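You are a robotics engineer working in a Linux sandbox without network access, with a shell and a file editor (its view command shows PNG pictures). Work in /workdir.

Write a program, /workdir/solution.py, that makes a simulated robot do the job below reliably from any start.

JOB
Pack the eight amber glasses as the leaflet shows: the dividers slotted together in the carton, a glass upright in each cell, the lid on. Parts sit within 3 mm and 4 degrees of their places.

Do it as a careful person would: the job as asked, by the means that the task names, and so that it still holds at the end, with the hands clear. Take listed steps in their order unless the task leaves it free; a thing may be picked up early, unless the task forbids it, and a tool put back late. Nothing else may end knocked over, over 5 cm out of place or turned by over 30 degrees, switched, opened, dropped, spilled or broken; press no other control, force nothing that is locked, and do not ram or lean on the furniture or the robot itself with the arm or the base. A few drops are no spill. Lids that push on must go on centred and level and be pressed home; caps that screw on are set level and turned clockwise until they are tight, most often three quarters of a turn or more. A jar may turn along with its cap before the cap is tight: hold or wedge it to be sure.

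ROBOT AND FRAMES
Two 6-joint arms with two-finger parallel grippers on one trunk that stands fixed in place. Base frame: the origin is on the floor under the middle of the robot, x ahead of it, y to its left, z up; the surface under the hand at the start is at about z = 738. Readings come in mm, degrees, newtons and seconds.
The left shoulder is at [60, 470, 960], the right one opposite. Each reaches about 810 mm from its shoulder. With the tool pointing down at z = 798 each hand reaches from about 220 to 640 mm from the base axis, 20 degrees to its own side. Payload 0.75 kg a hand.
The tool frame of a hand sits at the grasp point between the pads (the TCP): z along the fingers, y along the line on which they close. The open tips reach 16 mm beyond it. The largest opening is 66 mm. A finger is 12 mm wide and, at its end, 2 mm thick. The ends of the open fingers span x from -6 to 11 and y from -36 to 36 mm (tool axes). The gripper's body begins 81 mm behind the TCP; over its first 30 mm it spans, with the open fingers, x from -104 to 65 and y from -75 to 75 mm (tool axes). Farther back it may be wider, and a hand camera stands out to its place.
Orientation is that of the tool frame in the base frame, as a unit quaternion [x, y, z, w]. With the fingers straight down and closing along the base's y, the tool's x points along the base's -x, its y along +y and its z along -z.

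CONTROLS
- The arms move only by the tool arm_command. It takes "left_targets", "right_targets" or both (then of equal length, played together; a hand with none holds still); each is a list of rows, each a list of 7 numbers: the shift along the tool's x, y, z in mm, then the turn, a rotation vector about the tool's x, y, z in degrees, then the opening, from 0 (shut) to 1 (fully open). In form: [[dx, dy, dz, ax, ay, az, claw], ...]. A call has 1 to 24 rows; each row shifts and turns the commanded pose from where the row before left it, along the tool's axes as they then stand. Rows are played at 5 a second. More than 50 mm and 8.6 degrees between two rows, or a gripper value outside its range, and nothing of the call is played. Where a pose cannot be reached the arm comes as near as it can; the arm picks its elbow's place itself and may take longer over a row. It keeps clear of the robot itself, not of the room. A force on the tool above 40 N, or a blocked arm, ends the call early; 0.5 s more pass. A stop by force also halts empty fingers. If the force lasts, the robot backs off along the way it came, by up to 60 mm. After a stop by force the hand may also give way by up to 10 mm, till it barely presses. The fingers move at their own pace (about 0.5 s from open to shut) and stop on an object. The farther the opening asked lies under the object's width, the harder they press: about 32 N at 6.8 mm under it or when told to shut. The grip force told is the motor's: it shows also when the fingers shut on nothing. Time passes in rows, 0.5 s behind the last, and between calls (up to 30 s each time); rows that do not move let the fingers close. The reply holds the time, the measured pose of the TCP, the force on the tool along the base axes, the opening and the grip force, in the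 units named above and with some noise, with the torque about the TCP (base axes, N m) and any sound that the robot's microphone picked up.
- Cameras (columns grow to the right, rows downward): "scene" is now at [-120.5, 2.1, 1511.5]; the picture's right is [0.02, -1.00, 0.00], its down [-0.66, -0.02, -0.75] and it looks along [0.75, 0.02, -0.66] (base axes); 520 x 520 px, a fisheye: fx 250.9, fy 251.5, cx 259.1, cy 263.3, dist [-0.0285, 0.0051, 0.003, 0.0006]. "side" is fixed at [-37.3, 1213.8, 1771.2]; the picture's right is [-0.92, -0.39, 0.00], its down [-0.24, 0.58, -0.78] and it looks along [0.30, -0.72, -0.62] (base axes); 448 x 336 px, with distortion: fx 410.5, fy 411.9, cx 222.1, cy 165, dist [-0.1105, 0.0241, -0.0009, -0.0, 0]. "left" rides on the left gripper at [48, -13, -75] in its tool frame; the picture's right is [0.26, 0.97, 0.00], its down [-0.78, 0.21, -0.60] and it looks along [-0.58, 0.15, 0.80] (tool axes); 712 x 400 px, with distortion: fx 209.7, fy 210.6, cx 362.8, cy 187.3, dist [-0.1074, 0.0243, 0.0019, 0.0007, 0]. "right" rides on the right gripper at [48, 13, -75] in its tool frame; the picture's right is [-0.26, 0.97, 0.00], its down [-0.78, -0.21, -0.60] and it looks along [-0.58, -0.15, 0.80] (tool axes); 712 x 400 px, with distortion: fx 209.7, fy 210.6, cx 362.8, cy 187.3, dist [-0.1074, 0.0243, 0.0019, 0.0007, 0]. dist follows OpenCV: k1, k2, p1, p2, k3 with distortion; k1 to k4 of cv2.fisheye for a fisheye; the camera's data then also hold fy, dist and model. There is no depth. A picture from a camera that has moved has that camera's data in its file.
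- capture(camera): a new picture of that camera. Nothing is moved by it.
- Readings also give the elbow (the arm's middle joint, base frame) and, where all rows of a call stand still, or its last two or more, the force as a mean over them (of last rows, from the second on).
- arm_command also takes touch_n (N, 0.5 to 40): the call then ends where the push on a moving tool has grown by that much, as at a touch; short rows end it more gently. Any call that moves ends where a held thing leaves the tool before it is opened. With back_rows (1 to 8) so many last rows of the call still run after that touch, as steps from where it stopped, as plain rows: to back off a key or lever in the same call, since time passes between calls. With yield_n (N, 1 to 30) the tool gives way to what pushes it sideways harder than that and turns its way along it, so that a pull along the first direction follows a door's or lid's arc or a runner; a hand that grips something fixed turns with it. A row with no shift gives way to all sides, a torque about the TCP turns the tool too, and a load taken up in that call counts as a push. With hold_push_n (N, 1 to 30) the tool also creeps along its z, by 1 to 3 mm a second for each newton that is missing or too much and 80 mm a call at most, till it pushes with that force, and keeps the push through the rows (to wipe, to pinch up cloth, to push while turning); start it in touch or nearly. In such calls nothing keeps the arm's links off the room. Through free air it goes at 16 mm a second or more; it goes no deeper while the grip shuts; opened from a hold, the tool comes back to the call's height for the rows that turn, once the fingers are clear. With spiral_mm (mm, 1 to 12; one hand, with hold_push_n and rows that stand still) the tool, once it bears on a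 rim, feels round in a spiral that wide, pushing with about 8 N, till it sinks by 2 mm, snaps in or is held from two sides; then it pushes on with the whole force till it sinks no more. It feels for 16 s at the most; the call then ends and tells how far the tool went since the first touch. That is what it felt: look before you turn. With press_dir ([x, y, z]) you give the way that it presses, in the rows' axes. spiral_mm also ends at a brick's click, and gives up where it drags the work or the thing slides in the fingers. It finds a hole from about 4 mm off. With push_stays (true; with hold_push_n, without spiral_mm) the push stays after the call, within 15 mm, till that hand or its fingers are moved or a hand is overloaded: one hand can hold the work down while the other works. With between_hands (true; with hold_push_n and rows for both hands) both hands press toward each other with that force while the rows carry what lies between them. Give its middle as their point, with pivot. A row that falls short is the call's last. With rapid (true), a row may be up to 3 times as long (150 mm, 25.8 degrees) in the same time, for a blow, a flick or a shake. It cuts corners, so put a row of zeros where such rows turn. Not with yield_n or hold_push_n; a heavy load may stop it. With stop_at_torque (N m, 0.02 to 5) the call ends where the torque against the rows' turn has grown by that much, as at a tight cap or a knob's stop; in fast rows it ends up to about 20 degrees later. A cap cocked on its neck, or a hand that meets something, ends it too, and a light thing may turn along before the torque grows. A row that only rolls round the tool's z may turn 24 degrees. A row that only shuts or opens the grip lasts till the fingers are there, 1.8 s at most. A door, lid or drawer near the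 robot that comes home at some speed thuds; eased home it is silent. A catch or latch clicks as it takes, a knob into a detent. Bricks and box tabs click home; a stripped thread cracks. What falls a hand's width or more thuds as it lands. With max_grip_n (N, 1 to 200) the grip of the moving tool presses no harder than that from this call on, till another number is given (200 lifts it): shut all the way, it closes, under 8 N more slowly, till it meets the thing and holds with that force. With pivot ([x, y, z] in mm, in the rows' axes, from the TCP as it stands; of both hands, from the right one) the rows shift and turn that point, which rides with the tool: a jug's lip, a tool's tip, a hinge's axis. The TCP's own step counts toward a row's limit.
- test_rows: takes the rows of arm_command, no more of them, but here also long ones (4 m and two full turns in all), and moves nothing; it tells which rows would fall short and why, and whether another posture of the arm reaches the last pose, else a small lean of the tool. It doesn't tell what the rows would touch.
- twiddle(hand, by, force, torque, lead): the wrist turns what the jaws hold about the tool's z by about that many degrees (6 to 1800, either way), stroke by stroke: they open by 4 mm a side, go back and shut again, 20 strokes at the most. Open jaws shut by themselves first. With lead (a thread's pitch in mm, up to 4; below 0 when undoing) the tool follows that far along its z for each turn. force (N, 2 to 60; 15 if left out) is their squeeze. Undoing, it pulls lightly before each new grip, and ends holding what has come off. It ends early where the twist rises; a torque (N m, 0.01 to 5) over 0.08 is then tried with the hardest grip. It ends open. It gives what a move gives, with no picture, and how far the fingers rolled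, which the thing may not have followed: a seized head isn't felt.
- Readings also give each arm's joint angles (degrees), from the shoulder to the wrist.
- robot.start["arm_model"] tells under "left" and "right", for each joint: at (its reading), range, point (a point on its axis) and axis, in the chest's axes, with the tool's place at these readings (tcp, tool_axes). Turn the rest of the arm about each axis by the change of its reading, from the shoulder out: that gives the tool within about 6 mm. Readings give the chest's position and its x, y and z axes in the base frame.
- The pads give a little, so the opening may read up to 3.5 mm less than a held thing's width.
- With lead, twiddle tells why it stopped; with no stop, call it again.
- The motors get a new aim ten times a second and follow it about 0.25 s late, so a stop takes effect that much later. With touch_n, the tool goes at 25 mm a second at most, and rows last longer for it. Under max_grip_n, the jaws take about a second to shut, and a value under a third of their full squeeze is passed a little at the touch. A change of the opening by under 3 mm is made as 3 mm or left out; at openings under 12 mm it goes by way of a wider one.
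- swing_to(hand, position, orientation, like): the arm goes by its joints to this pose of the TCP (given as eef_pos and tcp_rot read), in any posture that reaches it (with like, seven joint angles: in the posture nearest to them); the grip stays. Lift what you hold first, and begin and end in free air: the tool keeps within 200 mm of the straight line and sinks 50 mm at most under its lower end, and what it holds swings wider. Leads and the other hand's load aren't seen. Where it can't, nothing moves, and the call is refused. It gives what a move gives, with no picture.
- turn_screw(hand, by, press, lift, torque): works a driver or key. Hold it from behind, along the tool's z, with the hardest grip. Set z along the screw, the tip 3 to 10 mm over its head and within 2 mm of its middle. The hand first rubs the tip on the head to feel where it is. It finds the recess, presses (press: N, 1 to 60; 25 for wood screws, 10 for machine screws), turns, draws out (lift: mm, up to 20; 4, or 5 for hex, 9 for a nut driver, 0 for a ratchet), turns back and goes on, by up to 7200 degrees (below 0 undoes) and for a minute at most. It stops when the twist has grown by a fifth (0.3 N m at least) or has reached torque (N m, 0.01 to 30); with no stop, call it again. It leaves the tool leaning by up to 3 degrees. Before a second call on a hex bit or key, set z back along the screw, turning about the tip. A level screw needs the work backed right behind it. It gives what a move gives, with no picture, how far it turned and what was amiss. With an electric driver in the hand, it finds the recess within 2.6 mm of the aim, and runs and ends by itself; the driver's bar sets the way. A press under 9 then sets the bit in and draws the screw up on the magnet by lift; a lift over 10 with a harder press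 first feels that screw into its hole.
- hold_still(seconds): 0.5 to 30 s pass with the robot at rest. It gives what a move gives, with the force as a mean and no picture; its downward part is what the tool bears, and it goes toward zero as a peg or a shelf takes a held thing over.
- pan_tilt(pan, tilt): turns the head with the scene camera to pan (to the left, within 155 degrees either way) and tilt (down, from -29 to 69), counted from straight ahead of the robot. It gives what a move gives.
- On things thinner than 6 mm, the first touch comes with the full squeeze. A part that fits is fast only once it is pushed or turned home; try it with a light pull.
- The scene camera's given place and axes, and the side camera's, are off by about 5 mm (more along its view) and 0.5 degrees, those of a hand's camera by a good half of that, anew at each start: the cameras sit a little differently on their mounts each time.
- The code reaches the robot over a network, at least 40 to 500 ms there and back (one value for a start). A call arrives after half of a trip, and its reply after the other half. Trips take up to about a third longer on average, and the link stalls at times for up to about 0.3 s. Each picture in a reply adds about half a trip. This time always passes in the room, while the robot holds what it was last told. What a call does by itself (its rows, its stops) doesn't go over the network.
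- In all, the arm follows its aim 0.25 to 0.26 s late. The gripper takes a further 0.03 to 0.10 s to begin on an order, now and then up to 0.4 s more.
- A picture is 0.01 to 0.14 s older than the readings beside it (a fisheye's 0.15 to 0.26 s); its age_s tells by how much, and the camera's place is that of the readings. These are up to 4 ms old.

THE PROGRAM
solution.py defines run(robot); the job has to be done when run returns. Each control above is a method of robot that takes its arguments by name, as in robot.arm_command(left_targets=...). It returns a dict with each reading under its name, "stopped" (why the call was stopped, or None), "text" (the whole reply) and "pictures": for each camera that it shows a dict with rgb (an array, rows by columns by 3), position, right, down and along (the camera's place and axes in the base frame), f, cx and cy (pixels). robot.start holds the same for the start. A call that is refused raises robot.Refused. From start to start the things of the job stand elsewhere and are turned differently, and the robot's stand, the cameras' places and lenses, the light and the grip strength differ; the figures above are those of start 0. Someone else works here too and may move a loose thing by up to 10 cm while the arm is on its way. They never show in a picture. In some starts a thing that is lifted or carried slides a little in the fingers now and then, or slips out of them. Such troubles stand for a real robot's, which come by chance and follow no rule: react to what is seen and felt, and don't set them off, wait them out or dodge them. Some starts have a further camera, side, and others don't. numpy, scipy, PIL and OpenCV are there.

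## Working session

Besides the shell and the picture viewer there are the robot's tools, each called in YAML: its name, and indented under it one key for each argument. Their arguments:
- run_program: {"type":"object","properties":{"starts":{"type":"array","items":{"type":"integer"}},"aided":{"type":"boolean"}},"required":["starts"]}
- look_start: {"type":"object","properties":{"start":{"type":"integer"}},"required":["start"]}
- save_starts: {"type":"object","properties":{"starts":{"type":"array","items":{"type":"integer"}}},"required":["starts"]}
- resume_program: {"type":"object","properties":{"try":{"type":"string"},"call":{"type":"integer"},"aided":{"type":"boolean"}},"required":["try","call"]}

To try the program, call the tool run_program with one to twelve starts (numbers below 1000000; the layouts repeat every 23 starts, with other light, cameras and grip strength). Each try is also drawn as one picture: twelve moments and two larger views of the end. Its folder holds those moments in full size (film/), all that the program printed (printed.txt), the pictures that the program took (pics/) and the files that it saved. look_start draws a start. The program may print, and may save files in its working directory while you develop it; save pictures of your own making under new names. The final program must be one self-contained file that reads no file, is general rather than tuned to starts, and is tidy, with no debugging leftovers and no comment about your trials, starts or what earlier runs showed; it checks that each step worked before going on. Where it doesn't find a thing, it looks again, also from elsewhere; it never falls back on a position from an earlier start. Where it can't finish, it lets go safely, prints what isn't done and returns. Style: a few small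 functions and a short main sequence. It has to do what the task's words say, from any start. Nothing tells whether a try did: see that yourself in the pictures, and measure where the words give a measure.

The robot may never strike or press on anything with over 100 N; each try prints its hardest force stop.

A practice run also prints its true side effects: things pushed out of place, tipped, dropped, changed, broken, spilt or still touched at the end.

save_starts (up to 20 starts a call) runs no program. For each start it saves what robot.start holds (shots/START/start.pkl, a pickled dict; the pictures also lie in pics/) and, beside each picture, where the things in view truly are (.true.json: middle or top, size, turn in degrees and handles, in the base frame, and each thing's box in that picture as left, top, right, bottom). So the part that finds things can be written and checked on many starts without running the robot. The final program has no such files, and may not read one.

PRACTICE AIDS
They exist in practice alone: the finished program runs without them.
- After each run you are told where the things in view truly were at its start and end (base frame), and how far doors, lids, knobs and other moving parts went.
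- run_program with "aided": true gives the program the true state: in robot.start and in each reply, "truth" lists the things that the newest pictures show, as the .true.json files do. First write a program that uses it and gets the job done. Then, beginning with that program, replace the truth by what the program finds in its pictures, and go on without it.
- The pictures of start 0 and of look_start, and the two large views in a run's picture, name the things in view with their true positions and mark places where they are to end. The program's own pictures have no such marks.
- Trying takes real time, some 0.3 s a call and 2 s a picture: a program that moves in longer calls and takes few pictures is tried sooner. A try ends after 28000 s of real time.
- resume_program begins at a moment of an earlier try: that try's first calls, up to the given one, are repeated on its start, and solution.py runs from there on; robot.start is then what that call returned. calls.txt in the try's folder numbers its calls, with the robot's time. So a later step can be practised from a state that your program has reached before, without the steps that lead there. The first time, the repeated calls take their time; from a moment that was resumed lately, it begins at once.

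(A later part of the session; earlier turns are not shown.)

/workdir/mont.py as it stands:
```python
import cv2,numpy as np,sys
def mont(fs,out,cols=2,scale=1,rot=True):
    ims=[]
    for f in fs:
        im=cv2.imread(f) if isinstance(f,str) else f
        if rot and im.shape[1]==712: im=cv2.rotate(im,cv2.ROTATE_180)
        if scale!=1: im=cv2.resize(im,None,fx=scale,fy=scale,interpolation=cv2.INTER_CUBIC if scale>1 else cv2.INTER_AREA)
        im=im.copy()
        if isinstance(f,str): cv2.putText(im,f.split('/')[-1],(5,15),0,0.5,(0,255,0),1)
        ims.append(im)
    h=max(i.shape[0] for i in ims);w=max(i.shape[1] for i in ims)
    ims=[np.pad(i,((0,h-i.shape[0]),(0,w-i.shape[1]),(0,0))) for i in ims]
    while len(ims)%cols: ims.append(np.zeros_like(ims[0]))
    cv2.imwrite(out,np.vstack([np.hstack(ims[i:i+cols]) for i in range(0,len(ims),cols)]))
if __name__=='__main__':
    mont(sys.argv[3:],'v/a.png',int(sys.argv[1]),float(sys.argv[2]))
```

```bash
cd /workdir; cat src/g_plan.py src/h_handle.py
```

```text
# ---------------------------------------------------------------- planning

NEARLY = 25.0                                   # a part this near to a seat is taken to be meant for it
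BORDER = grid(range(*TABLE_X, 10), [325])       # nothing is set down farther left, where other things stand

Handling = namedtuple("Handling", [
    "grips", "turns",               # the tool's poses on the part, and in how many turns about its axis they fit
    "width", "force",               # the opening that is read while it is held, and the squeeze
    "opening", "release",           # the openings for taking it from the table and for letting it go
    "stops", "play",                # the heights at which it is checked, and the error allowed at the top and below
    "press", "tolerance"])          # how far it is pressed at the end, and how far off it may then be seen
HANDLING = {
    CARTON: Handling([grasp([x, y, 44], tilt) for x in (-80, -40, 0) for y in (-60.6, 60.6) for tilt in (0, 15, 30)],
                     turns=2, width=3, force=32, opening=26, release=26,
                     stops=(), play=(3, 3), press=2, tolerance=3),
    LONG: Handling([grasp([-28, 0, 38], tilt) for tilt in range(0, 50, 5)],
                   turns=2, width=3, force=32, opening=22, release=22,
                   stops=(62, 47, 12), play=(1.3, 1.5), press=1.5, tolerance=2.4),
    SHORT: Handling([grasp([-17, 0, 38], tilt) for tilt in range(0, 50, 5)],
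                    turns=2, width=3, force=32, opening=22, release=22,
                    stops=(61, 47, 16), play=(1, 9), press=2, tolerance=2.7),
    GLASS: Handling([grasp([0, 0, 65], tilt) for tilt in (0, 10, 20, 28, 36, 44, 50, 55)]
                    + [grasp([-4, 0, 70], tilt) for tilt in (55, 58, 61, 64)],
                    turns=36, width=41, force=20, opening=66, release=52,
                    stops=(64, 12), play=(2.5, 1), press=1.5, tolerance=2.0),
    LID: Handling([grasp([0, 0, 77], tilt) for tilt in range(0, 60, 5)],
                  turns=2, width=15, force=32, opening=50, release=50,
                  stops=(41, 20), play=(1.2, 9), press=8, tolerance=2.4),
}
LYING_GLASS = HANDLING[GLASS]._replace(
    grips=[grasp([0, 0, 48], tilt) @ flat(0, 0, roll) for tilt in range(29, 150, 5) for roll in (0, np.pi)],
    width=40, opening=56, force=26)


class Carry(namedtuple("Carry", "cost arm thing how grip base seat")):
    """An arm takes a thing by a grip and brings it to a seat on a base."""

    def goal(self, height):
        return raised(self.base.pose() @ self.seat @ inv(self.thing.local()), height)

    def offset(self):
        """How the thing is shifted and turned from its seat, in the axes of the base."""
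        return pose(-self.seat[:3, 3]) @ self.thing.seen_from(self.base) @ pose(R=self.seat[:3, :3].T)

    def settle(self, height, within):
        self.arm.settle(self.goal(height), self.thing.local()[:3, 3], within)


def slant(grip):
    return np.pi - lean(grip)


def lying(thing):
    return thing.shape is GLASS and lean(thing.pose()) > 45 * DEG


def effort(bench, arm, T, opening, obstacles):
    """How awkward a tool pose is; infinite if it is out of reach or touches something."""
    if arm.margin(T) < -1 or arm.margin(bench.aloft(T)) < -1:
        return np.inf
    gap = arm.clearance(T, opening, obstacles, bench.table.pose()[2, 3])
    q, margin = backward(pose(-arm.shoulder) @ T), min(arm.margin(T), arm.margin(bench.aloft(T)))
    strain = 1 / (1 + 2.5 * margin) if margin > 0 else 1 - 8 * margin
    return 8 / min(gap, 25) + strain + 0.1 * (q[3] ** 2 + q[5] ** 2) + 3 * T[2, 1] ** 2 if gap > 1.5 else np.inf


def plan_carries(bench, thing, base, seats):
    """The easiest carry of a thing to each seat that it can be brought to. If it is nearly there it isn't turned."""
    how, obstacles = LYING_GLASS if lying(thing) else HANDLING[thing.shape], bench.obstacles(thing)
    step = 2 * np.pi / how.turns

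    def easiest(arm, grip, T, opening, turns=step * np.arange(how.turns)):
        best = min((effort(bench, arm, T @ flat(0, 0, turn) @ grip, opening, obstacles), turn) for turn in turns)
        return [best] if best[0] < np.inf else []

    def ends(arm, grip, first, T):
        offset = inv(T) @ thing.pose()
        if norm(offset[:3, 3]) > NEARLY or lying(thing):
            return easiest(arm, grip, T, how.release)
        return easiest(arm, grip, T, how.release, [first + step * round(bearing(offset[:, 0]) / step)])

    holds = [(arm, inv(thing.local()), 0, 0) for arm in bench.arms if bench.load(arm) is thing] or [
        (arm, grip, *start) for arm in bench.arms for grip in how.grips
        for start in easiest(arm, grip, thing.pose(), how.opening)]
    for seat in seats:
        carries = [Carry(a + b + 2 * slant(grip) ** 2, arm, thing, how, flat(0, 0, first) @ grip,
                         base, seat @ flat(0, 0, second - first))
                   for arm, grip, a, first in holds for b, second in ends(arm, grip, first, base.pose() @ seat)]
        if carries:
            yield min(carries, key=lambda carry: carry.cost)


def gaps(shape, T, points):
    """How far points lie from an upright shape, as seen from above."""
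    return norm(np.maximum(np.abs(apply(inv(T), points)[:, :2]) - shape.vertices.max(0)[:2], 0), axis=1)


def plan_set_down(bench, things, keep_free=BORDER):
    """Carries to a free spot of the table that is easy to reach: upright if that can be done, else laid handily."""
    def remoteness(T):
        return norm(T[:2, 3] - [350, 170]) / 150

    spots = sorted(map(pose, grid(range(280, 640, 35), range(-560, 300, 35))), key=remoteness)
    for thing in things:
        taken = np.vstack([bench.obstacles(thing), keep_free, BORDER])
        room, yaws = (37 + 25 * lying(thing), [0]) if thing.shape is GLASS else (18, range(0, 180, 15))
        upright = [T @ flat(0, 0, yaw * DEG) for T in spots for yaw in yaws
                   if lying(thing) or norm((T - thing.pose())[:2, 3]) > 40]
        upright = [T for T in upright if gaps(thing.shape, T, taken).min() > room]
        handy = [T @ flat(0, 0, yaw * DEG) @ ON_ITS_SIDE for T in upright for yaw in (0, 60, -60)
                 if lying(thing) and any(norm((T[:3, 3] - arm.shoulder)[:2]) < 460 for arm in bench.arms)]
        for seats in (upright, handy):
            carries = itertools.islice(plan_carries(bench, thing, bench.table, seats), 30)
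            yield from sorted(carries, key=lambda carry: carry.cost + remoteness(carry.seat))


def plan_pass(bench, thing):
    """Carries to a free spot where either arm can take a thing."""
    def ease(T):
        tools = [bench.table.pose() @ T @ flat(0, 0, turn) @ grip for turn in (0, np.pi) for grip in grips]
        return min(max(min(arm.margin(G), arm.margin(bench.aloft(G))) for G in tools) for arm in bench.arms)

    taken, grips = np.vstack([bench.obstacles(thing), BORDER]), HANDLING[thing.shape].grips[::2]
    seats = [flat(x, y, yaw * DEG) for x, y, _ in grid(range(340, 580, 15), range(-60, 180, 15))
             for yaw in range(0, 180, 15)]
    seats = [T for T in seats if gaps(thing.shape, T, taken).min() > 12]
    return plan_carries(bench, thing, bench.table, sorted(seats, key=ease, reverse=True))


def plan_hook(bench, glass):
    """A carry that brings the lid over a glass, its far wall just behind it, and a free way to draw it back."""
    taken, options = apply(inv(bench.table.pose()), bench.obstacles(glass, bench.lid)), [(np.inf, None, None)]
    for yaw in np.arange(-70, 71, 10) * DEG:
        way = flat(*glass.middle()[:2], yaw)
        behind, _, top = apply(inv(way) @ glass.local(), GLASS.vertices).max(0)
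        seat = way @ flat(behind - 110, 0, z=max(6, top - 54))
        free = gaps(LID, seat, taken[taken[:, 2] > seat[2, 3] - 3]).min() > 12
        for pull in (50, 80, 110):
            end = seat @ flat(-pull, 0)
            free &= gaps(LID, end, taken[taken[:, 2] > seat[2, 3] - 3]).min() > 12
            trespass = max(0, apply(end, LID.vertices)[:, 1].max() - BORDER[0, 1])
            options += [(carry.cost + (trespass - pull) / 50, carry, -pull * way[:3, 0])
                        for carry in plan_carries(bench, bench.lid, bench.table, [seat] if free else [])]
    return min(options, key=lambda option: option[0])[1:]


def best_carton_place(bench):
    """Where both arms can work in the carton with the least ado, and the glasses that stand there."""
    right, left = (arm.shoulder[:2] for arm in bench.arms)
    fixed = np.vstack([apply(thing.pose(), thing.shape.points[::6]) for thing in bench.things[1:7]])
    glasses = [glass.middle() for glass in bench.glasses]

    def strain(T):
        return (max(0, norm(T[:2, 3] - right) - 480) / 45) ** 2 + (max(0, norm(T[:2, 3] - left) - 560) / 110) ** 2

    options = [] if bench.in_hand() else [(strain(bench.carton.pose()) - 2, None, [])]
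    for x, y, yaw in itertools.product(range(300, 480, 15), range(-180, 60, 15), range(0, 180, 15)):
        T = flat(x, y, yaw * DEG)
        if apply(T, CARTON.vertices)[:, 0].min() > 240 and gaps(CARTON, T, fixed).min() > 35:
            in_the_way = list(itertools.compress(bench.glasses, gaps(CARTON, T, glasses) < 48))
            options.append((strain(T) + 0.8 * len(in_the_way), T, in_the_way))
    return min(options, key=lambda option: option[0])[1:]


def watching_pose(bench, arm, carry):
    """Where the free hand's camera sees a part over its seat from the side, clear of the other arm."""
    target, options = carry.base.pose() @ carry.seat, []
    busy = apply(bench.aloft(carry.goal(0)), [[0, 0, -90], [0, 0, -HAND]])
    for swing, tilt in itertools.product((0, -18, 18, -36, 36, -54, 54), (45, 40, 35, 30, 20)):
        T = flat(*target[:2, 3], bearing(target[:3, 3] - arm.shoulder) + swing * DEG) @ grasp([-205, 0, 0], tilt)
        T = bench.aloft(T)
        room = min(290, norm(busy - apply(T, [0, 0, -60]), axis=1).min())
        facing = abs(target[:3, 1] @ T[:3, 2]) / np.sin(tilt * DEG) if carry.thing in bench.dividers else 0
        behind = max(0, PLATFORM.vertices[:, 0].max() - (T @ arm.camera.local())[0, 3])
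        wrist = apply(T, [0, 0, -HAND]) - arm.shoulder
        if arm.margin(T) > 0 and wrist[1] * arm.sign > -30:
            options.append((room / 50 + min(facing, 0.7) * 2 + tilt / 40 - abs(swing) / 100 - behind / 120, T))
    if not options:
        raise Trouble("the other hand cannot watch the carton")
    return max(options, key=lambda option: option[0])[1]
# ---------------------------------------------------------------- handling


def take(bench, carry):
    arm, thing, how = carry.arm, carry.thing, carry.how
    arm.opening = FULL_OPENING
    overviews = [bench.aloft(thing.pose() @ carry.grip @ pose([0, 0, -back])) for back in (130, 70, 0)]
    bench.travel(arm, next((T for T in overviews if arm.margin(T) > 0), overviews[-1]))
    thing.loosen(sliding(thing, 1))
    bench.look([arm], thing, thing.parent)
    arm.opening = how.release if thing.parent is bench.carton else how.opening
    arm.move(bench.aloft(thing.pose() @ carry.grip, 125), raised(thing.pose() @ carry.grip, 30), step=20)
    bench.look([arm], thing, thing.parent)
    arm.settle(thing.pose() @ carry.grip, PAD, 1.3)
    log("at", six(inv(carry.grip) @ arm.tool.seen_from(thing)))  #DEV
    arm.grip(0, max_grip_n=how.force)
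    log("grip", arm.width)  #DEV
    if not arm.holds(how.width):
        arm.grip(how.release)
        bench.report({thing} & set(bench.table.contents()))
        raise Trouble("the fingers missed a part")
    disturb(bench, thing.parent)
    held, pinched = thing.seen_from(arm.tool), apply(carry.grip, PAD)
    thing.attach(arm.tool, spread(0.2, 0.2, pose(pinched)), pose([0, -apply(held, pinched)[1], 0]) @ held)
    thing.loosen(sliding(thing, 1.2))


def disturb(bench, base):
    """Allows for the slight shifts of a rack or carton, and of the dividers in it, that a touch causes."""
    if base is not bench.table:
        base.loosen(sliding(base, 0.6))
        for divider in set(base.contents()) & set(bench.dividers):
            divider.loosen(sliding(divider, 1))


def check_load(bench, carry, eyes):
    """Measures a held part and what it goes into. On the table it may be set down unseen."""
    if not carry.arm.holds(carry.how.width):
        raise Trouble("a part slipped from the fingers")
    carry.thing.loosen(sliding(carry.thing, 0.8))
    if carry.base is bench.carton:
        bench.look(eyes, carry.thing, bench.carton, *bench.dividers[:carry.thing.shape is SHORT])
    else:
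        bench.measure([carry.arm.look()], [carry.thing])
    log("offset", six(carry.offset()))  #DEV


def line_up(bench, carry, eyes, height):
    play = carry.how.play[0]
    for _ in range(4):
        carry.settle(height, 0.8 * play)
        check_load(bench, carry, eyes)
        if norm(carry.offset()[:2, 3]) < play and lean(carry.offset()) < 1.5 * DEG:
            break


def feed_in(bench, carry, eyes):
    """Lowers a part into the carton stop by stop; false if it catches on the way."""
    above, *stops = carry.how.stops
    line_up(bench, carry, eyes, above)
    for height in stops:
        carry.arm.move(carry.goal(height), step=2 if carry.thing.shape is SHORT else 5, free=False)
        disturb(bench, carry.base)
        check_load(bench, carry, eyes)
        if carry.offset()[2, 3] > height + 3 or lean(carry.offset()) > 3 * DEG:
            carry.arm.move(raised(carry.arm.tool.pose(), above - height), step=4, free=False)
            return False
    return True


def release(bench, carry):
    arm, thing, how = carry.arm, carry.thing, carry.how
    carry.settle(2.5, how.play[1] if carry.base is bench.carton else 3)
    arm.move(carry.goal(-how.press), step=2, free=False)
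    log("down", six(carry.offset()))  #DEV
    offset, level = untwist(inv(carry.seat) @ thing.seen_from(carry.base)), np.array([1, 1, 0, 0, 0, 1])
    doubt = np.abs(offset) * (1 - level) * (carry.base is bench.carton and offset[2] > 2)
    room = 1 if thing.shape in (SHORT, LID) else np.inf
    thing.attach(carry.base, spread(0.3, 0.2) + np.diag(doubt), carry.seat @ twist(offset.clip(-room, room) * level))
    thing.loosen(sliding(thing, 2))
    disturb(bench, carry.base)
    if thing.shape is LONG:
        arm.grip(8)
    arm.grip(how.release)
    arm.move(raised(arm.tool.pose(), 24), step=5)
    arm.opening = FULL_OPENING
    arm.move(bench.aloft(arm.tool.pose(), 140))


def hoist(bench, carry):
    carry.arm.move(raised(carry.arm.tool.pose(), 24), step=8, free=False)
    bench.travel(carry.arm, bench.aloft(carry.goal(0)))


def put(bench, carry):
    """Carries a held part to its seat. One that is nearly there is only set right, aiming against its last drift."""
    arm, eyes = carry.arm, [carry.arm]
    shift, turn = untwist(carry.offset()).reshape(2, 3)
    far = norm(shift) > 12 or shift[2] > 2.2 or norm(turn) > 15 * DEG
    if far:
        hoist(bench, carry)
    else:
        carry = carry._replace(seat=pose(-carry.thing.drift) @ carry.seat)
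    if carry.base is bench.carton:
        helper = next(other for other in bench.arms if other is not arm)
        bench.travel(helper, watching_pose(bench, helper, carry))
        eyes.append(helper)
    check_load(bench, carry, eyes)
    if carry.base is bench.table:
        arm.move(carry.goal(15), step=15)
        check_load(bench, carry, eyes)
    elif far and not any(feed_in(bench, carry, eyes) for _ in range(4)):
        raise Trouble("a part keeps catching on its way in")
    release(bench, carry)
    bench.look(eyes, carry.thing)
    carry.thing.drift[:2] = carry.offset()[:2, 3].clip(-2.5, 2.5) * (0.1 if far else 0.6)
    log("END", six(carry.offset()), truth(bench, carry))  #DEV


def pick_up(bench, carry):
    log("== CARRY", name(carry.thing), carry.arm.side, f"cost {carry.cost:.1f} slant {slant(carry.grip) / DEG:.0f}", carry.thing.pose()[:2, 3], (carry.base.pose() @ carry.seat)[:2, 3])  #DEV
    for arm in bench.arms:
        if arm is not carry.arm:
            bench.park(arm)
    if not bench.load(carry.arm):
        take(bench, carry)


def move_part(bench, carries):
    """Does the first of these carries."""
    carry = next(iter(carries), None)
    if carry is None:
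        raise Trouble("no arm can reach a part or its place")
    pick_up(bench, carry)
    put(bench, carry)


def draw_near(bench, glass):
    """Draws a glass that no hand reaches nearer with the lid. The other hand may have to pass the lid first."""
    carry, pull = plan_hook(bench, glass)
    if carry:
        pick_up(bench, carry)
        hoist(bench, carry)
        check_load(bench, carry, [carry.arm])
        carry.arm.move(*(pose(share * pull) @ carry.goal(0) for share in (0, 1, 0.8)), step=6, free=False)
        glass.attach(bench.table, sliding(glass, 10), pose(0.8 * pull) @ glass.local())
        glass.lost = True
    move_part(bench, plan_set_down(bench, [bench.lid]) if carry else plan_pass(bench, bench.lid))


def note_fall(bench, thing):
    """A part that has left the fingers lies in the carton if it was above that, else it has to be searched for."""
    above = thing.seen_from(bench.carton)
    thing.attach(bench.table, spread(0, 0))
    thing.lost = True
    if thing is not bench.carton and np.all(np.abs(above[:2, 3]) < [105, 45]):
        thing.attach(bench.carton, spread(5, 3), flat(*above[:2, 3], bearing(above[:, 0]), FLOOR))


def recover(bench):
    """Brings both hands clear; what one still holds stays in it."""
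    for arm in bench.arms:
        load = bench.load(arm)
        if load and not arm.holds(HANDLING[load.shape].width):
            note_fall(bench, load)
            with suppress(Trouble):
                arm.grip(HANDLING[load.shape].release)
        arm.move(bench.aloft(arm.tool.pose()), step=8)
    for arm in bench.arms:
        if not bench.load(arm):
            bench.park(arm)
```

```bash
cd /workdir; cat src/i_job.py src/f_bench.py
```

```text
# ---------------------------------------------------------------- the job

LONG_SEAT, LID_SEAT = flat(0, 0, z=FLOOR), flat(0, 0, z=27.3)
SHORT_SEATS = [flat(x, 0, 90 * DEG, FLOOR) for x in (0, PITCH, -PITCH)]
LIMIT = 3.1             # a part that is seen farther off than this is not in its place


def miss(bench, thing, seat):
    """How far a thing is from a seat in the carton; a degree counts as 0.75 mm. A lid that is down centres itself."""
    if thing.lost or thing.parent is not bench.carton:
        return np.inf
    offset = inv(seat) @ thing.local()
    shift = apply(offset, thing.shape.middle) - thing.shape.middle
    turn = abs(wrap(bearing(offset[:, 0]), np.pi)) * (thing in bench.dividers)
    return max(norm(shift * ([0.4, 0.4, 1] if thing.shape is LID else 1)), 0.75 * max(lean(offset), turn) / DEG)


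def cells(bench):
    """The glasses' seats, row by row, those farthest from the left arm first."""
    x, y, _ = np.where(apply(inv(bench.carton.pose()), bench.arms[1].shoulder) > 0, PITCH, -PITCH)
    return [flat(x * column, y * row, z=FLOOR) for row in (-0.5, 0.5) for column in (-1.5, -0.5, 0.5, 1.5)]


def inspect(bench):
    """Lets each hand's camera measure the carton and what is in it from two sides."""
    wanted = [bench.carton] + ([bench.lid] if bench.lid in bench.carton.contents() else bench.carton.contents())
    missing = set(wanted)
    for thing in wanted[1:]:
        thing.loosen(sliding(thing, 1.5))
    for arm in bench.arms:
        for other in bench.arms:
            bench.park(other)
        for swing in (-20, 20):
            bench.travel(arm, bench.lookout(arm, bench.carton.pose()[:3, 3], swing))
            missing &= bench.measure([arm.look()], wanted)
    bench.report(missing)
    log("INSPECT", report(bench))  #DEV


def survey(bench):
    if not bench.complete():
        raise Trouble("not all parts are in sight")
    inspect(bench)
    return True


def bring_carton(bench):
    """Moves the carton to where both arms reach into it; true if it stands there already."""
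    place, in_the_way = best_carton_place(bench)
    if bench.in_hand():
        in_the_way = [thing for thing in bench.in_hand() if thing is not bench.carton]
    if in_the_way:
        footprint = apply(place, grid(range(-140, 141, 20), range(-80, 81, 20)))
        move_part(bench, plan_set_down(bench, in_the_way, footprint))
    elif place is not None:
        move_part(bench, plan_carries(bench, bench.carton, bench.table, [place]))
    return place is None


def fill(bench, things, seat):
    """Brings one of the things to a seat in the carton, or does what is needed to get at one."""
    if not things:
        raise Trouble("a part is not in sight")
    first, packed = things[0], [glass for glass in bench.glasses if glass in bench.carton.contents()]
    standing = [thing for thing in things if not lying(thing)]
    carries = [carry for thing in standing for carry in plan_carries(bench, thing, bench.carton, [seat])]
    carries.sort(key=lambda carry: carry.cost - 4 * slant(carry.grip) ** 2)     # far ones first, while there is room
    if first.shape is GLASS:
        carries = [carry for carry in carries if slant(carry.grip) < 52 * DEG]
        carries = carries or list(itertools.islice(plan_set_down(bench, things), 1))
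        if not carries and first.parent is bench.table:
            draw_near(bench, first)
            raise Trouble("a glass was out of reach")
    elif first in bench.dividers and not carries:
        carries = plan_set_down(bench, sorted(packed, key=lambda glass: norm(glass.middle() - first.middle())))
    move_part(bench, carries)


def open_seats(bench, shape, tolerance=None):
    """The seats that lack a well placed part of this shape, each with the parts that could go there."""
    seats = {LONG: [LONG_SEAT], SHORT: SHORT_SEATS, GLASS: cells(bench), LID: [LID_SEAT]}[shape]
    things, found = [thing for thing in bench.things if thing.shape is shape and thing.known()], []
    held = [thing for thing in things if thing in bench.in_hand()]
    spare = [thing for thing in things if all(miss(bench, thing, seat) > NEARLY for seat in seats)]
    for seat in seats:
        near = [thing for thing in things if miss(bench, thing, seat) <= NEARLY]
        if all(miss(bench, thing, seat) > (tolerance or HANDLING[shape].tolerance) for thing in near):
            found.append((held or near or [thing for thing in spare if thing.parent is bench.carton] or spare, seat))
    return found


def pack(bench, shape):
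    """Fills the first open seat, or sets its part right; true once all are seen to sit well."""
    if any(thing.shape is not shape for thing in bench.in_hand()):
        move_part(bench, plan_set_down(bench, bench.in_hand()))
    for things, seat in open_seats(bench, shape)[:1]:
        fill(bench, things, seat)
    if not open_seats(bench, shape):
        inspect(bench)
    return not open_seats(bench, shape)


def recheck(bench):
    """Goes back to the dividers if the later work has shifted them; true if it has not."""
    shifted = open_seats(bench, LONG, LIMIT) + open_seats(bench, SHORT, LIMIT)
    for shape in (LONG, SHORT, GLASS) if shifted else ():
        see_through(bench, pack, shape)
    return not shifted


def see_through(bench, step, *details):
    """Repeats a step, with a fresh look each time, until it reports that it is done."""
    troubles = 0
    for _ in range(32):
        try:
            if troubles or not bench.complete():
                recover(bench)
            bench.review()
            if step(bench, *details):
                return
            troubles = 0
        except (Trouble, bench.robot.Refused) as trouble:
            log("TROUBLE", trouble)  #DEV
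            troubles += 1
            if troubles == 5:
                raise Trouble(trouble) from None
            print(f"Trying again: {trouble}.")
    raise Trouble("a part does not stay in its place")


def withdraw(bench):
    """Sets down whatever is still held, and takes the hands away."""
    for _ in range(3):
        with suppress(Trouble, bench.robot.Refused):
            for arm in filter(bench.load, bench.arms):
                if bench.load(arm).seen_from(bench.table)[2, 3] < 20:
                    arm.grip(FULL_OPENING)
            recover(bench)
            if bench.in_hand():
                move_part(bench, plan_set_down(bench, bench.in_hand()))


STEPS = {
    "finding the parts": [survey],
    "bringing the carton within reach": [bring_carton],
    "the long divider": [pack, LONG],
    "the short dividers": [pack, SHORT],
    "the glasses": [pack, GLASS],
    "checking the dividers": [recheck],
    "the lid": [pack, LID],
}


def run(robot):
    bench, to_do = Bench(robot), list(STEPS)
    try:
        while to_do:
            see_through(bench, *STEPS[to_do[0]])
            to_do.pop(0)
    except Trouble as trouble:
        print(f"Stopping: {trouble}.")
    withdraw(bench)
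    print(f"Not done: {', '.join(to_do)}." if to_do else "The glasses are packed.")
    log("FINISHED", to_do)  #DEV
# ---------------------------------------------------------------- the things on the table

ON_ITS_SIDE = pose([-GLASS_HEIGHT / 2, 0, GLASS_FOOT - 0.5], rot_y(87.7 * DEG))
UPTURNED = pose([0, 0, GLASS_HEIGHT], DOWN)
FACE_DOWN = pose([0, 0, 2], rot([90 * DEG, 0, 0]))


def resting_poses(thing, fallen):
    """The ways in which a thing may rest on the table."""
    if thing.shape is GLASS:
        return [pose()] + fallen * [UPTURNED, *(flat(0, 0, yaw * DEG) @ ON_ITS_SIDE for yaw in range(0, 360, 15))]
    rest = FACE_DOWN if thing.shape in (LONG, SHORT) else pose()
    turns = np.arange(-90, 90 if thing.shape in (CARTON, LID) else 270, 6) * DEG
    return [flat(0, 0, bearing(thing.pose()[:, 0]) + turn) @ rest for turn in turns]


def sliding(thing, shift):
    """The spread of a thing that has slid on what bears it, or between the pads that hold it."""
    axes, middle, size = inv(thing.local()), thing.shape.middle, thing.shape.radius
    if thing.parent.shape and ROBOT in thing.parent.shape.tones:
        play = 0.08 if thing.shape in (LONG, SHORT) else 0.28
        sigma = spread([1, play, 1], [play, min(1.2, 120 / size), play], axes @ pose(PAD))
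    elif thing.parent.shape is BLOCK:
        sigma = spread([1, 0.1, 0.02], [0.25, 0, 40 / size], pose(middle))
    elif thing.parent.shape is CARTON and thing.shape in (LONG, SHORT):
        sigma = spread([0.1, 0.5, 0.02], [0.04, 0, 40 / size], pose(middle))
    else:
        sigma = spread([1, 1, 0.02], [0, 0, 50 / size], pose(middle, axes[:3, :3]))
    sigma[5] *= thing.shape is not GLASS
    return shift * sigma


class Bench:
    """The robot, the things of the job, and the ways of looking for them."""

    def __init__(self, robot):
        self.robot, self.belief, self.head = robot, Belief(), None
        self.sides = itertools.cycle((15, 0, -15))
        self.arms = [Arm(robot, self.belief, side) for side in ("right", "left")]
        self.table = Frame(self.belief, None, pose([0, 0, TABLE_HEIGHT]), spread([0, 0, 9], 0))
        self.things = [Frame(self.belief, self.table, pose(), spread(0, 0), shape)
                       for shape in [CARTON, LID, BLOCK, LONG] + 3 * [SHORT] + 8 * [GLASS]]
        self.carton, self.lid, self.rack = self.things[:3]
        self.dividers, self.glasses = self.things[3:7], self.things[7:]
        for thing in self.things:
            thing.lost = True
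        for divider, (_, place) in zip(self.dividers, RACKED):
            divider.attach(self.rack, spread([1.5, 0.5, 0.3], [1.5, 0.1, 0.4]), place)
        self.platform = Frame(self.belief, None, pose(), shape=PLATFORM)
        robot.pan_tilt(pan=0, tilt=50)

    def aloft(self, T, height=CARRYING_HEIGHT):
        return raised(T, max(0, self.table.pose()[2, 3] + height - apply(T, PAD)[2]))

    def travel(self, arm, goal):
        arm.move(*map(self.aloft, arm.sweep(self.aloft(arm.tool.pose()), self.aloft(goal))), goal)

    def park(self, arm):
        home = pose(arm.shoulder + [220, 20 * arm.sign, 110], DOWN)
        if norm((arm.tool.pose() - home)[:3, 3]) > 30:
            self.travel(arm, home)

    def obstacles(self, *but):
        return np.vstack([PLATFORM_EDGE] + [apply(thing.pose(), thing.shape.points[::2])
                                            for thing in self.things if set(but).isdisjoint(thing.chain())])

    def follow(self, views, thing):
        """Measures a thing, weighing whether it has stayed or slid; true if it is seen."""
        belief, outcomes = self.belief, []
        before = belief.x, belief.P
        was = thing.local()  #DEV
        for slid, order in [(False, views)] + [(True, order) for order in itertools.permutations(views)]:
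            belief.x, belief.P = map(np.copy, before)
            thing.loosen(sliding(thing, 6 * slid))
            fits = [view.find(thing) for view in order]
            seen = max(fit.support for fit in fits) > SEEN * (1 + slid)
            outcomes.append((seen, sum(fit.evidence - 0.17 * slid for fit in fits), belief.x, belief.P))
            outcomes[-1][2].flags.writeable = True; self.notes[id(belief.x)] = "SLID " * slid + "/".join(f"{f.support * 100:.0f}" for f in fits)  #DEV
        seen, _, belief.x, belief.P = max(outcomes, key=lambda outcome: outcome[:2])
        self.told += [f"{name(thing)} {self.notes[id(belief.x)]} e" + ",".join(f"{o[1] * 100:.0f}" for o in outcomes) + f" {six(inv(was) @ thing.local())}" * (thing is not self.carton or "SLID" in self.notes[id(belief.x)])]  #DEV
        if not seen:
            belief.x, belief.P = before
        return seen

    def measure(self, views, wanted):
        """Measures what is near the hand cameras, and gives those of the wanted things that are not seen."""
        missing = set()
        self.told, self.notes = [], {}  #DEV
        for thing in filter(Frame.known, self.things):
            if thing not in wanted:
                for view in views:
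                    if norm(thing.seen_from(view.camera)[:3, 3]) < 150 + 2.5 * thing.shape.radius:
                        view.find(thing)
                        self.told += [f"{name(thing)[0]}{view.last.support * 100:.0f}"] * bool(view.last.support)  #DEV
            elif not self.follow(views, thing):
                missing.add(thing)
        log(" see", *self.told)  #DEV
        return missing

    def report(self, missing):
        for thing in missing - set(self.in_hand()):
            thing.lost = thing.parent not in missing
        if missing:
            raise Trouble("a part is not where it should be")

    def look(self, arms, *wanted):
        """Measures things with the hand cameras. What is in the rack, the carton or under the lid may be hidden."""
        hidden = self.rack.contents() + self.carton.contents() + [self.carton] * (self.lid.parent is self.carton)
        self.report(self.measure([arm.look() for arm in arms], wanted).difference(hidden))

    def locate(self, thing, view, near=None):
        """Searches a picture for a thing: as it stands at the start, or however it rests near a place."""
        members = [thing] + thing.contents()
        shape = group_shape(*[(m.shape, m.seen_from(thing)) for m in members]) if thing is self.rack else thing.shape
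        table, last_seen, tried = self.table.pose(), thing.pose(), []

        def alike(a, b):
            return norm(apply(a, shape.middle) - apply(b, shape.middle)) < 0.6 * shape.radius and (
                thing in (self.carton, self.lid) or norm(untwist(inv(a) @ b)[3:]) < 35 * DEG)

        def remoteness(T):
            return 0 if near is None else max(0, norm((apply(T, shape.middle) - near)[:2]) - 120) / 800

        def assume(T):
            thing.attach(self.table, spread(0.2, 0), inv(table) @ T)
            thing.loosen(sliding(thing, 10))

        thing.lost = True
        guesses = view.guesses(shape, [table @ rest for rest in resting_poses(thing, near is not None)])
        for score, T in sorted([(score - remoteness(T), T) for score, T in guesses], key=lambda guess: -guess[0]):
            if score > 0.7 and len(tried) < 4 and not any(alike(T, other) for _, other in tried):
                assume(T)
                support = np.average([view.match(m).support for m in members], 0, [m.shape.radius for m in members])
                tried.append((score + support, T))
        score, T = max(tried, key=lambda guess: guess[0], default=(0, None))
        log("locate", name(thing), [round(float(t[0]), 2) for t in tried], six(T) if tried else "")  #DEV
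        found = score > (1.0 if thing is self.rack else 1.4)
        assume(T if found else last_seen)
        thing.lost = not found
        for member in members if found else ():
            view.find(member)

    def review(self):
        """Looks over the table, and searches for whatever is no longer where it was."""
        picture, first = self.robot.capture(camera="scene")["pictures"]["scene"], self.head is None
        self.head = self.head or Camera(self.belief, None, picture, spread([5, 5, 8], 0.5))
        view = View(picture, self.head)
        for thing in self.table.contents():
            if view.bare(apply(thing.pose(), thing.shape.samples(-8))) > (0.6 if thing.shape is GLASS else 0.3):
                log("gone", name(thing), six(thing.pose()))  #DEV
                thing.lost = True
            else:
                view.find(thing)
        lost = {thing: thing.middle() for thing in self.things if thing.lost}
        for thing, last_seen in lost.items():
            self.locate(thing, view, None if first else last_seen)
        for thing, last_seen in lost.items():
            if thing.lost or thing.shape is GLASS and not first:
                self.search(thing, [last_seen] if thing.lost else [thing.middle(), last_seen])

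    def lookout(self, arm, place, swing, steep=False):
        """A tool pose from which the hand's camera overlooks a place."""
        aim = flat(*place[:2], bearing(place - arm.shoulder) + swing * DEG, self.table.pose()[2, 3])
        stands = [(110, 5), (70, 0), (140, 20), (200, 35), (20, 0), (260, 40), (340, 45), (420, 50)]
        poses = [aim @ grasp([-back, 0, 150], tilt) for back, tilt in steep * [(10, 0), (40, 15), (80, 30)]]
        poses += [aim @ grasp([-back, 0, 195], tilt) for back, tilt in stands]
        return max(poses, key=lambda T: min(arm.margin(T), arm.margin(self.aloft(T)), 0))

    def peer(self, thing, place, steep):
        """Searches round one place with a hand camera, each time from another side; true if the thing is found."""
        arm, other = sorted(self.arms, key=lambda a: (bool(self.load(a)), norm(a.shoulder - place)))
        T, thing.lost = self.lookout(arm, place, next(self.sides), steep), True
        if arm.margin(T) > 0:
            self.park(other)
            self.travel(arm, T)
            view = arm.look()
            self.measure([view], [])
            self.locate(thing, view, place)
        return not thing.lost

    def search(self, thing, likely):
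        """Looks for a thing at its likely places, then all over the table, and takes a second look at it."""
        places = sorted(grid([380, 620], [-450, -150, 100, 350]), key=lambda place: norm((place - likely[-1])[:2]))
        for place in likely + places:
            if self.peer(thing, place, False) and self.peer(thing, thing.middle(), thing.shape is GLASS):
                break

    def complete(self):
        return not any(thing.lost for thing in self.things)

    def in_hand(self):
        return list(filter(None, map(self.load, self.arms)))

    def load(self, arm):
        return next((thing for thing in self.things if thing.parent is arm.tool and not thing.lost), None)
```

```bash
cd /workdir; cat src/e_arm.py; ls runs/031_start281/ runs/031_start281/pics | sed -n 1,20p; ls runs/031_start281/pics | grep -E "^18[2-7]"; sed -n '505,522p' runs/031_start281/calls.txt | cut -c1-250
```

```text
# ---------------------------------------------------------------- arms

UPPER_ARM, FOREARM, HAND = np.array([59.55, 0, 300.0]), 300.0, 199.8
FULL_OPENING, CARRYING_HEIGHT = 66.0, 185.0
PAD = np.array([3.4, 0, 15.0])                               # the middle of the fingertips, in the tool's axes
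LOWEST = np.array([-100, -28, 28, -150, 16, -165]) * DEG     # the joints' working range
HIGHEST = np.array([100, 66, 161, 150, 118, 165]) * DEG
RESERVE = np.array([5, 3.5, 5, 5, 8, 3]) * DEG               # how much farther they go if nothing else will do
SAG = np.array([0, -0.75, -0.45, 0, 0, 0]) * DEG             # how far the command has to lead each soft joint
FRICTION = np.array([14, 54, 40, 10, 15, 11]) / 100 * DEG    # and how much more in the way that it turns
RUN_UP = np.array([35, -90, -55, 30, 145, 30]) / 100 * DEG
PLATFORM_EDGE = grid([205], range(-700, 700, 10), 840)       # the front of the robot's own body


class Trouble(Exception):
    """A step did not go as planned."""


def forward(q):
    """Poses of the upper arm, the forearm and the tool, from the shoulder."""
    upper = rot_z(q[0]) @ rot_y(q[1])
    fore = upper @ rot_y(q[2])
    tool = fore @ rot_z(q[3]) @ rot_y(q[4]) @ rot_z(q[5])
    elbow = upper @ UPPER_ARM
    return pose(R=upper), pose(elbow, fore), pose(elbow + FOREARM * fore[:, 2] + HAND * tool[:, 2], tool)


def backward(T):
    """Joint angles for a tool pose; the elbow comes out straight where it is too far."""
    wrist = T[:3, 3] - HAND * T[:3, 2]
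    upper, crook = norm(UPPER_ARM), np.arctan2(UPPER_ARM[0], UPPER_ARM[2])
    bend = np.arccos(np.clip((wrist @ wrist - upper ** 2 - FOREARM ** 2) / (2 * upper * FOREARM), -1, 1))
    shoulder = (np.arctan2(norm(wrist[:2]), wrist[2]) - crook
                - np.arctan2(FOREARM * np.sin(bend), upper + FOREARM * np.cos(bend)))
    M = (rot_z(bearing(wrist)) @ rot_y(shoulder + bend + crook)).T @ T[:3, :3]
    return np.array([bearing(wrist), shoulder, bend + crook,
                     bearing(M[:, 2]), lean(M), np.arctan2(M[2, 1], -M[2, 0])])


def grasp(point, degrees):
    """The tool with its fingertips at a point, slanted from straight down toward +x."""
    return pose(point, rot_y(-degrees * DEG) @ DOWN) @ pose(-PAD)


class Joints(Frame):
    """The tool on its shoulder. Its corrections are the joints' offsets and their sag."""

    def __init__(self, belief, shoulder):
        super().__init__(belief, shoulder, None, np.diag([0.8, 1.2, 1.2, 2.5, 2.5, 2.5, 0.5, 0.5, 0.5]) * DEG)
        self.read = np.zeros(6)

    def error(self, q):
        x = self.belief.x[self.index]
        upper, fore, hand = np.sin([q[1] + 0.2, q[1] + q[2], q[1] + q[2] + q[4] * np.cos(q[3])])
        return x[:6] + [0, x[6] * (upper + 0.6 * fore), x[7] * fore, 0, x[8] * hand, 0]

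    def local(self):
        return forward(self.read + self.error(self.read))[2]


class Arm:
    """One arm with its gripper and camera. Goals are true tool poses in the base frame."""

    def __init__(self, robot, belief, side):
        self.robot, self.side, self.sign = robot, side, 1 if side == "right" else -1
        self.shoulder = np.add(robot.start["chest position"], robot.start["arm_model"][side]["point"][1])
        self.base = Frame(belief, None, pose(self.shoulder), spread(1.0, 0.2))
        self.joints = Joints(belief, self.base)
        flange = Frame(belief, self.joints, pose(), spread(1.5, 0.4))
        self.tool = Frame(belief, flange, pose(), spread(0.4, 0.1), robot_shape(
            box(22, 75, -105, -81), box(25, 25, -215, -105), box(45, 36, -150, -104, -60),
            box(13, 12, -100, -77, 53, 13 * self.sign)))
        self.links = [Frame(belief, self.base, pose(), shape=robot_shape(solid))
                      for solid in (box(55, 35, 0, 325, 30), box(28, 35, -25, 325))]
        self.fingers = [Frame(belief, self.tool, pose(), shape=finger_shape(s)) for s in (1, -1)]
        self.slack, self.opening = np.zeros(6), FULL_OPENING
        self.note(robot.start)
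        self.restart()
        self.camera = Camera(belief, self.tool, robot.start["pictures"][side], spread([2.2, 2.2, 4], 0.3))
        view = View(robot.start["pictures"][side], self.camera)
        for finger in self.fingers[::-self.sign]:
            if view.match(finger).support > 0.7:
                view.find(finger)

    def note(self, reply):
        """Takes in the readings, refining the rounded joint angles by the tool's pose."""
        self.width = reply[self.side + "_width"]
        self.reading = pose(reply[self.side + "_eef_pos"],
                            Rotation.from_quat(reply[self.side + "_tcp_rot"]).as_matrix())
        q = np.delete(reply[self.side + "_joint angles"], 2) * DEG * [self.sign, 1, 1, self.sign, 1, self.sign]
        tool = forward(q)[2]
        turn = rot(rotvec(self.reading[:3, :3] @ tool[:3, :3].T) / 2)
        self.joints.read = backward(pose(self.reading[:3, 3] - self.shoulder, turn @ tool[:3, :3]))
        for link, T in zip(self.links, forward(q)):
            link.anchor = T
        for finger, s in zip(self.fingers, (1, -1)):
            finger.anchor = pose([0, s * self.width / 2, 0])

    def restart(self):
        """Takes the measured pose for the commanded one, as at the start and after a stop."""
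        self.command, self.aim, self.trim = self.reading, self.joints.read, pose()

    def nominal(self, q):
        return pose(self.shoulder) @ forward(q)[2]

    def angles(self, goal):
        q = backward(inv(self.base.pose()) @ goal @ inv(self.tool.parent.local() @ self.tool.local()))
        return q - self.joints.error(q - self.joints.error(q))

    def margin(self, goal):
        """How far the joints stay within their working range at a goal; -1 uses up their reserve."""
        q = backward(pose(-self.shoulder) @ goal)
        x, _, z = apply(goal, [0, 0, -HAND]) - PLATFORM_EDGE[0]
        return min(*np.minimum(q - LOWEST, HIGHEST - q) / RESERVE, max(x - 65, z - 125) / 8)

    def clearance(self, goal, opening, obstacles, table):
        """The gap between the gripper at a goal and the nearest of some points; none if it meets the table."""
        points = apply(inv(goal), obstacles)
        points = np.vstack([points[norm(points - [0, 0, -90], axis=1) < 150], [0, 0, 100]])
        parts = [(self.tool.shape, 0, 3)] + [(f.shape, s * opening / 2, 0) for f, s in zip(self.fingers, (1, -1))]
        if any(apply(goal, shape.vertices + [0, y, 0])[:, 2].min() < table + 3 + 2 * pad for shape, y, pad in parts):
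            return 0.0
        return min(shape.distance(points - [0, y, 0]).min() - pad for shape, y, pad in parts)

    def sweep(self, a, b):
        """Poses from a to b at even steps of the joints, which keeps these within their range."""
        first, last = (backward(pose(-self.shoulder) @ T) for T in (a, b))
        steps = np.linspace(first, last, 2 + int(np.abs(last - first).max() / (15 * DEG)))
        return [a] + [self.nominal(q) for q in steps[1:-1]] + [b]

    def play(self, commands, **options):
        rows = []
        for command in commands:
            for T in between(self.command, command, 48):
                step = untwist(inv(self.command) @ T)
                rows.append(np.r_[step[:3], step[3:] / DEG, self.opening / FULL_OPENING].tolist())
                self.command = T
        for first in range(0, len(rows), 24):
            reply = self.robot.arm_command(**{self.side + "_targets": rows[first:first + 24]}, **options)
            self.note(reply)
            if reply["stopped"] or "out of reach" in reply["text"]:
                self.restart()
                raise Trouble(f"the {self.side} arm was stopped: {reply['stopped'] or 'out of reach'}")

    def lead(self, aim):
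        """The command that brings the joints from the last aim to this one, against their weight and friction."""
        self.slack, self.aim = np.clip(self.slack + aim - self.aim, -0.15 * DEG, 0.15 * DEG), aim
        load = [1, 0.3 + np.sin(aim[1] + 0.2) + 0.6 * np.sin(aim[1] + aim[2]), 1, 1, 1, 1]
        return self.trim @ self.nominal(aim + load * (SAG + FRICTION * np.sign(self.slack)))

    def move(self, *goals, step=35.0, free=True):
        """Goes through the goals in straight lines. If it ends in free air, its error trims the next commands."""
        start = self.tool.pose()
        commands = [self.lead(self.angles(T)) for a, b in zip((start,) + goals, goals) for T in between(a, b, step)]
        gone = untwist(inv(start) @ goals[-1])
        keep = np.exp(-norm(gone[:3]) / 400 - norm(gone[3:]))
        self.tool.loosen(spread(0.5, 0.12) * np.sqrt(1 - keep ** 2), keep)
        self.play(commands + commands[-1:])
        if free:
            reached = self.nominal(self.joints.read)
            shift, turn = untwist(inv(reached) @ self.nominal(self.aim)).reshape(2, 3)
            self.trim = self.trim @ reached @ pose(shift * ramp(norm(shift), -2, 4), rot(0.4 * turn)) @ inv(reached)

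    def settle(self, goal, point, within):
        """Lowers a point that rides with the tool onto its place, if need be again, with a run-up in every joint."""
        q, path = self.angles(goal), [raised(goal, 5), goal]
        run_up = goal @ inv(self.nominal(q)) @ self.nominal(q + RUN_UP)
        told = []  #DEV
        for goals in [path] + 5 * [[run_up, run_up, *path]]:
            self.move(*goals, step=3)
            told += [(apply(self.tool.pose(), point) - apply(goal, point)).round(1)]  #DEV
            if norm((apply(self.tool.pose(), point) - apply(goal, point)) * [1, 1, 0.4]) < within:
                break
        log("  settle", *told)  #DEV

    def grip(self, opening, **options):
        self.opening = opening
        self.play([self.command] * 2, **options)

    def holds(self, width):
        return abs(self.width - width) < min(0.6 * width, 3.3)

    def look(self):
        return View(self.robot.capture(camera=self.side)["pictures"][self.side], self.camera)
runs/031_start281/:
calls.pkl
calls.txt
dbg
film
film.png
log.txt
pics
printed.txt
snaps.pkl
solution.py

runs/031_start281/pics:
000_left.json
000_left.png
000_right.json
000_right.png
000_scene.json
000_scene.png
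000_side.json
183_right.json
183_right.png
185_right.json
185_right.png
505 1080.3 s capture
506 1082.8 s arm_command
507 1083.0 s capture
508 1086.4 s arm_command
509 1087.8 s arm_command
510 1089.3 s arm_command
511 1094.8 s arm_command
512 1096.2 s arm_command
513 1101.7 s arm_command
514 1102.9 s arm_command
515 1103.0 s capture
516 1103.3 s capture
517 1105.4 s arm_command
518 1106.5 s arm_command
519 1111.9 s arm_command
520 1113.2 s arm_command
521 1113.3 s capture
522 1119.1 s arm_command
```

```bash
cd /workdir; ls runs/031_start281/dbg | sed -n 1,5p;  ls runs/031_start281/dbg | grep -E "18[1-7]"; ls runs/031_start281/film; cat dg.py; cat dev.py | head -80
```

```text
000.jpg
001.jpg
002.jpg
003.jpg
004.jpg
181.jpg
182.jpg
183.jpg
184.jpg
185.jpg
186.jpg
187.jpg
00_0s.png
01_51s.png
02_118s.png
03_190s.png
04_292s.png
05_519s.png
06_602s.png
07_773s.png
08_897s.png
09_1017s.png
10_1141s.png
11_1176s.png
"""dg.py RUN cols x0 y0 x1 y1 scale pics: crops of the overlays (coordinates in 712x400)."""
import sys,cv2
from mont import mont
cols,x0,y0,x1,y1=map(int,sys.argv[2:7]);k=float(sys.argv[7]);ims=[]
for n in sys.argv[8:]:
    im=cv2.imread(f'runs/{sys.argv[1]}/dbg/{int(n):03d}.jpg')[2*y0:2*y1,2*x0:2*x1];im=cv2.resize(im,None,fx=k/2,fy=k/2,interpolation=cv2.INTER_AREA);cv2.putText(im,n,(5,18),0,.6,(0,255,255),1);ims.append(im)
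mont(ims,'v/a.png',cols,1,False)
"""Development wrapper: logs calls, saves overlays of every match."""
import copy,re,os,pickle,time,cv2,numpy as np,builtins
np.set_printoptions(precision=1,suppress=True,linewidth=200)
class S: pass
def log(*a):
    print(f'[{S.n}|{S.pic}]',re.sub(r'\[ ','[',re.sub(r' +',' ',re.sub(r'(?<![0-9])0\.(?=[0-9])','.',' '.join(map(str,a))))).replace('-0. ','0 ').replace('. ',' ').replace(' ]',']'),file=S.f);S.f.flush()
builtins.log=log
class Rec:
    def __init__(s,robot,core,out='.'):
        s.r=robot;s.start=robot.start;s.Refused=robot.Refused;s.calls=[];S.n=0;S.pic=0;S.f=open(out+'/log.txt','w');S.out=out;S.views=[];S.rec=s;S.core=core
        os.makedirs(out+'/dbg',exist_ok=True);s.truth=robot.start.get('truth')
        V=core.View
        if not hasattr(V,'m0'):
            V.m0=V.match;V.i0=V.__init__
            def init(v,*a):
                V.i0(v,*a);v.no=S.pic;v.tr={};S.views.append(v)
            def match(v,t,*a,**k):
                v.trace=None;r=v.last=V.m0(v,t,*a,**k)
                if v.trace is not None and (t not in v.tr or r[0]>v.tr[t][1]+.1): v.tr[t]=(v.trace,r[0],name(t))
                return r
            V.__init__=init;V.match=match
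            B=core.Bench;B.i0=B.__init__
            def binit(b,*a): B.i0(b,*a);S.bench=b
            B.__init__=binit
        S.snaps=open(out+'/snaps.pkl','wb');S.callf=open(out+'/calls.pkl','wb');pickle.dump(s.start,S.callf)
    def __getattr__(s,k):
        def f(**kw):
            S.n+=1
            if k!='capture': flush()
            try: r=getattr(s.r,k)(**kw)
            except s.Refused as e:
                pickle.dump((k,kw,str(e)),S.callf);log('REFUSED',k,e);raise
            if k=='capture': S.pic+=1
            if r.get('truth'): s.truth=r['truth']
            q=dict(r);q['pictures']={c:{**p,'rgb':cv2.imencode('.png',p['rgb'])[1]} for c,p in (r.get('pictures') or {}).items()}
            if k=='capture': pickle.dump((S.pic,S.n,kw['camera'],q,snapshot(S.bench)),S.snaps);S.snaps.flush()
            pickle.dump((k,kw,{**q,'pictures':{}}),S.callf);S.callf.flush()
            odd=[l for l in r['text'].split('\n') if not l.startswith(('t:','left_','right_','chest','head','stops so','right joints','left joints'))]
            if odd and k!='capture': log('TEXT',odd,r.get('stopped'))
            return r
        return f
    def close(s):
        flush()
def name(t):
    for n in('CARTON','LID','GLASS','LONG','SHORT','BLOCK'):
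        if t.shape is getattr(S.core,n): return n.lower()
    return 'finger'
builtins.name=name
def flush():
    for v in S.views:
        im=cv2.resize(v.lens['rgb'][...,::-1],None,fx=2,fy=2,interpolation=cv2.INTER_CUBIC);hand=im.shape[1]==1424
        if hand: im=cv2.rotate(im,cv2.ROTATE_180)
        for (px,h),su,nm in v.tr.values():
            P=(px+.5)*2
            if hand: P=np.array(im.shape[1::-1])-P
            for p,k in zip(P,h): im[int(p[1])-1:int(p[1])+1,int(p[0])-1:int(p[0])+1]=(0,255,0) if k>.25 else (255,0,255)
            cv2.putText(im,f'{su:.2f}'[1:],tuple(P.mean(0).astype(int)),0,.5,(255,255,0),1)
        cv2.imwrite(f'{S.out}/dbg/{v.no:03d}.jpg',im,[cv2.IMWRITE_JPEG_QUALITY,92])
    S.views=[]
def six(T):
    return (S.core.untwist(T)*[1,1,1,57.3,57.3,57.3]).round(1)
builtins.six=six

NAMES=dict(carton='glassware carton',lid='carton lid',long='long divider',short='short divider',glass='amber glass')
def truth(bench,carry):
    c=S.core;T=S.rec.truth or [];C=[t for t in T if t['name']=='glassware carton']
    L=[t for t in T if t['name']==NAMES[name(carry.thing)]]
    if not L or not C: return ''
    B=c.flat(0,0,0,C[0]['centre'][2]-30)
    if carry.base is bench.carton:
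        y=c.bearing(bench.carton.pose()[:,0]);B=c.flat(*C[0]['centre'][:2],y+c.wrap(C[0]['yaw']*c.DEG-y,np.pi),C[0]['centre'][2]-30)
    e=[(c.apply(c.inv(B@carry.seat),t['centre'])-carry.thing.shape.middle,t.get('tilt')) for t in L]
    return 'TRUE %s %s'%min(e,key=lambda e:np.linalg.norm(e[0]))
builtins.truth=truth

def snapshot(b):
    F=b.belief.frames
    return dict(x=b.belief.x.copy(),P=b.belief.P.astype(np.float32),frames=[(f.anchor,F.index(f.parent) if f.parent else None,f.lost) for f in F],
      arms=[(a.joints.read,a.command,a.opening,0,dict(aim=a.aim,trim=a.trim,slack=a.slack),a.camera.gains) for a in b.arms],head=b.head and b.head.gains)
def stream(path):
```

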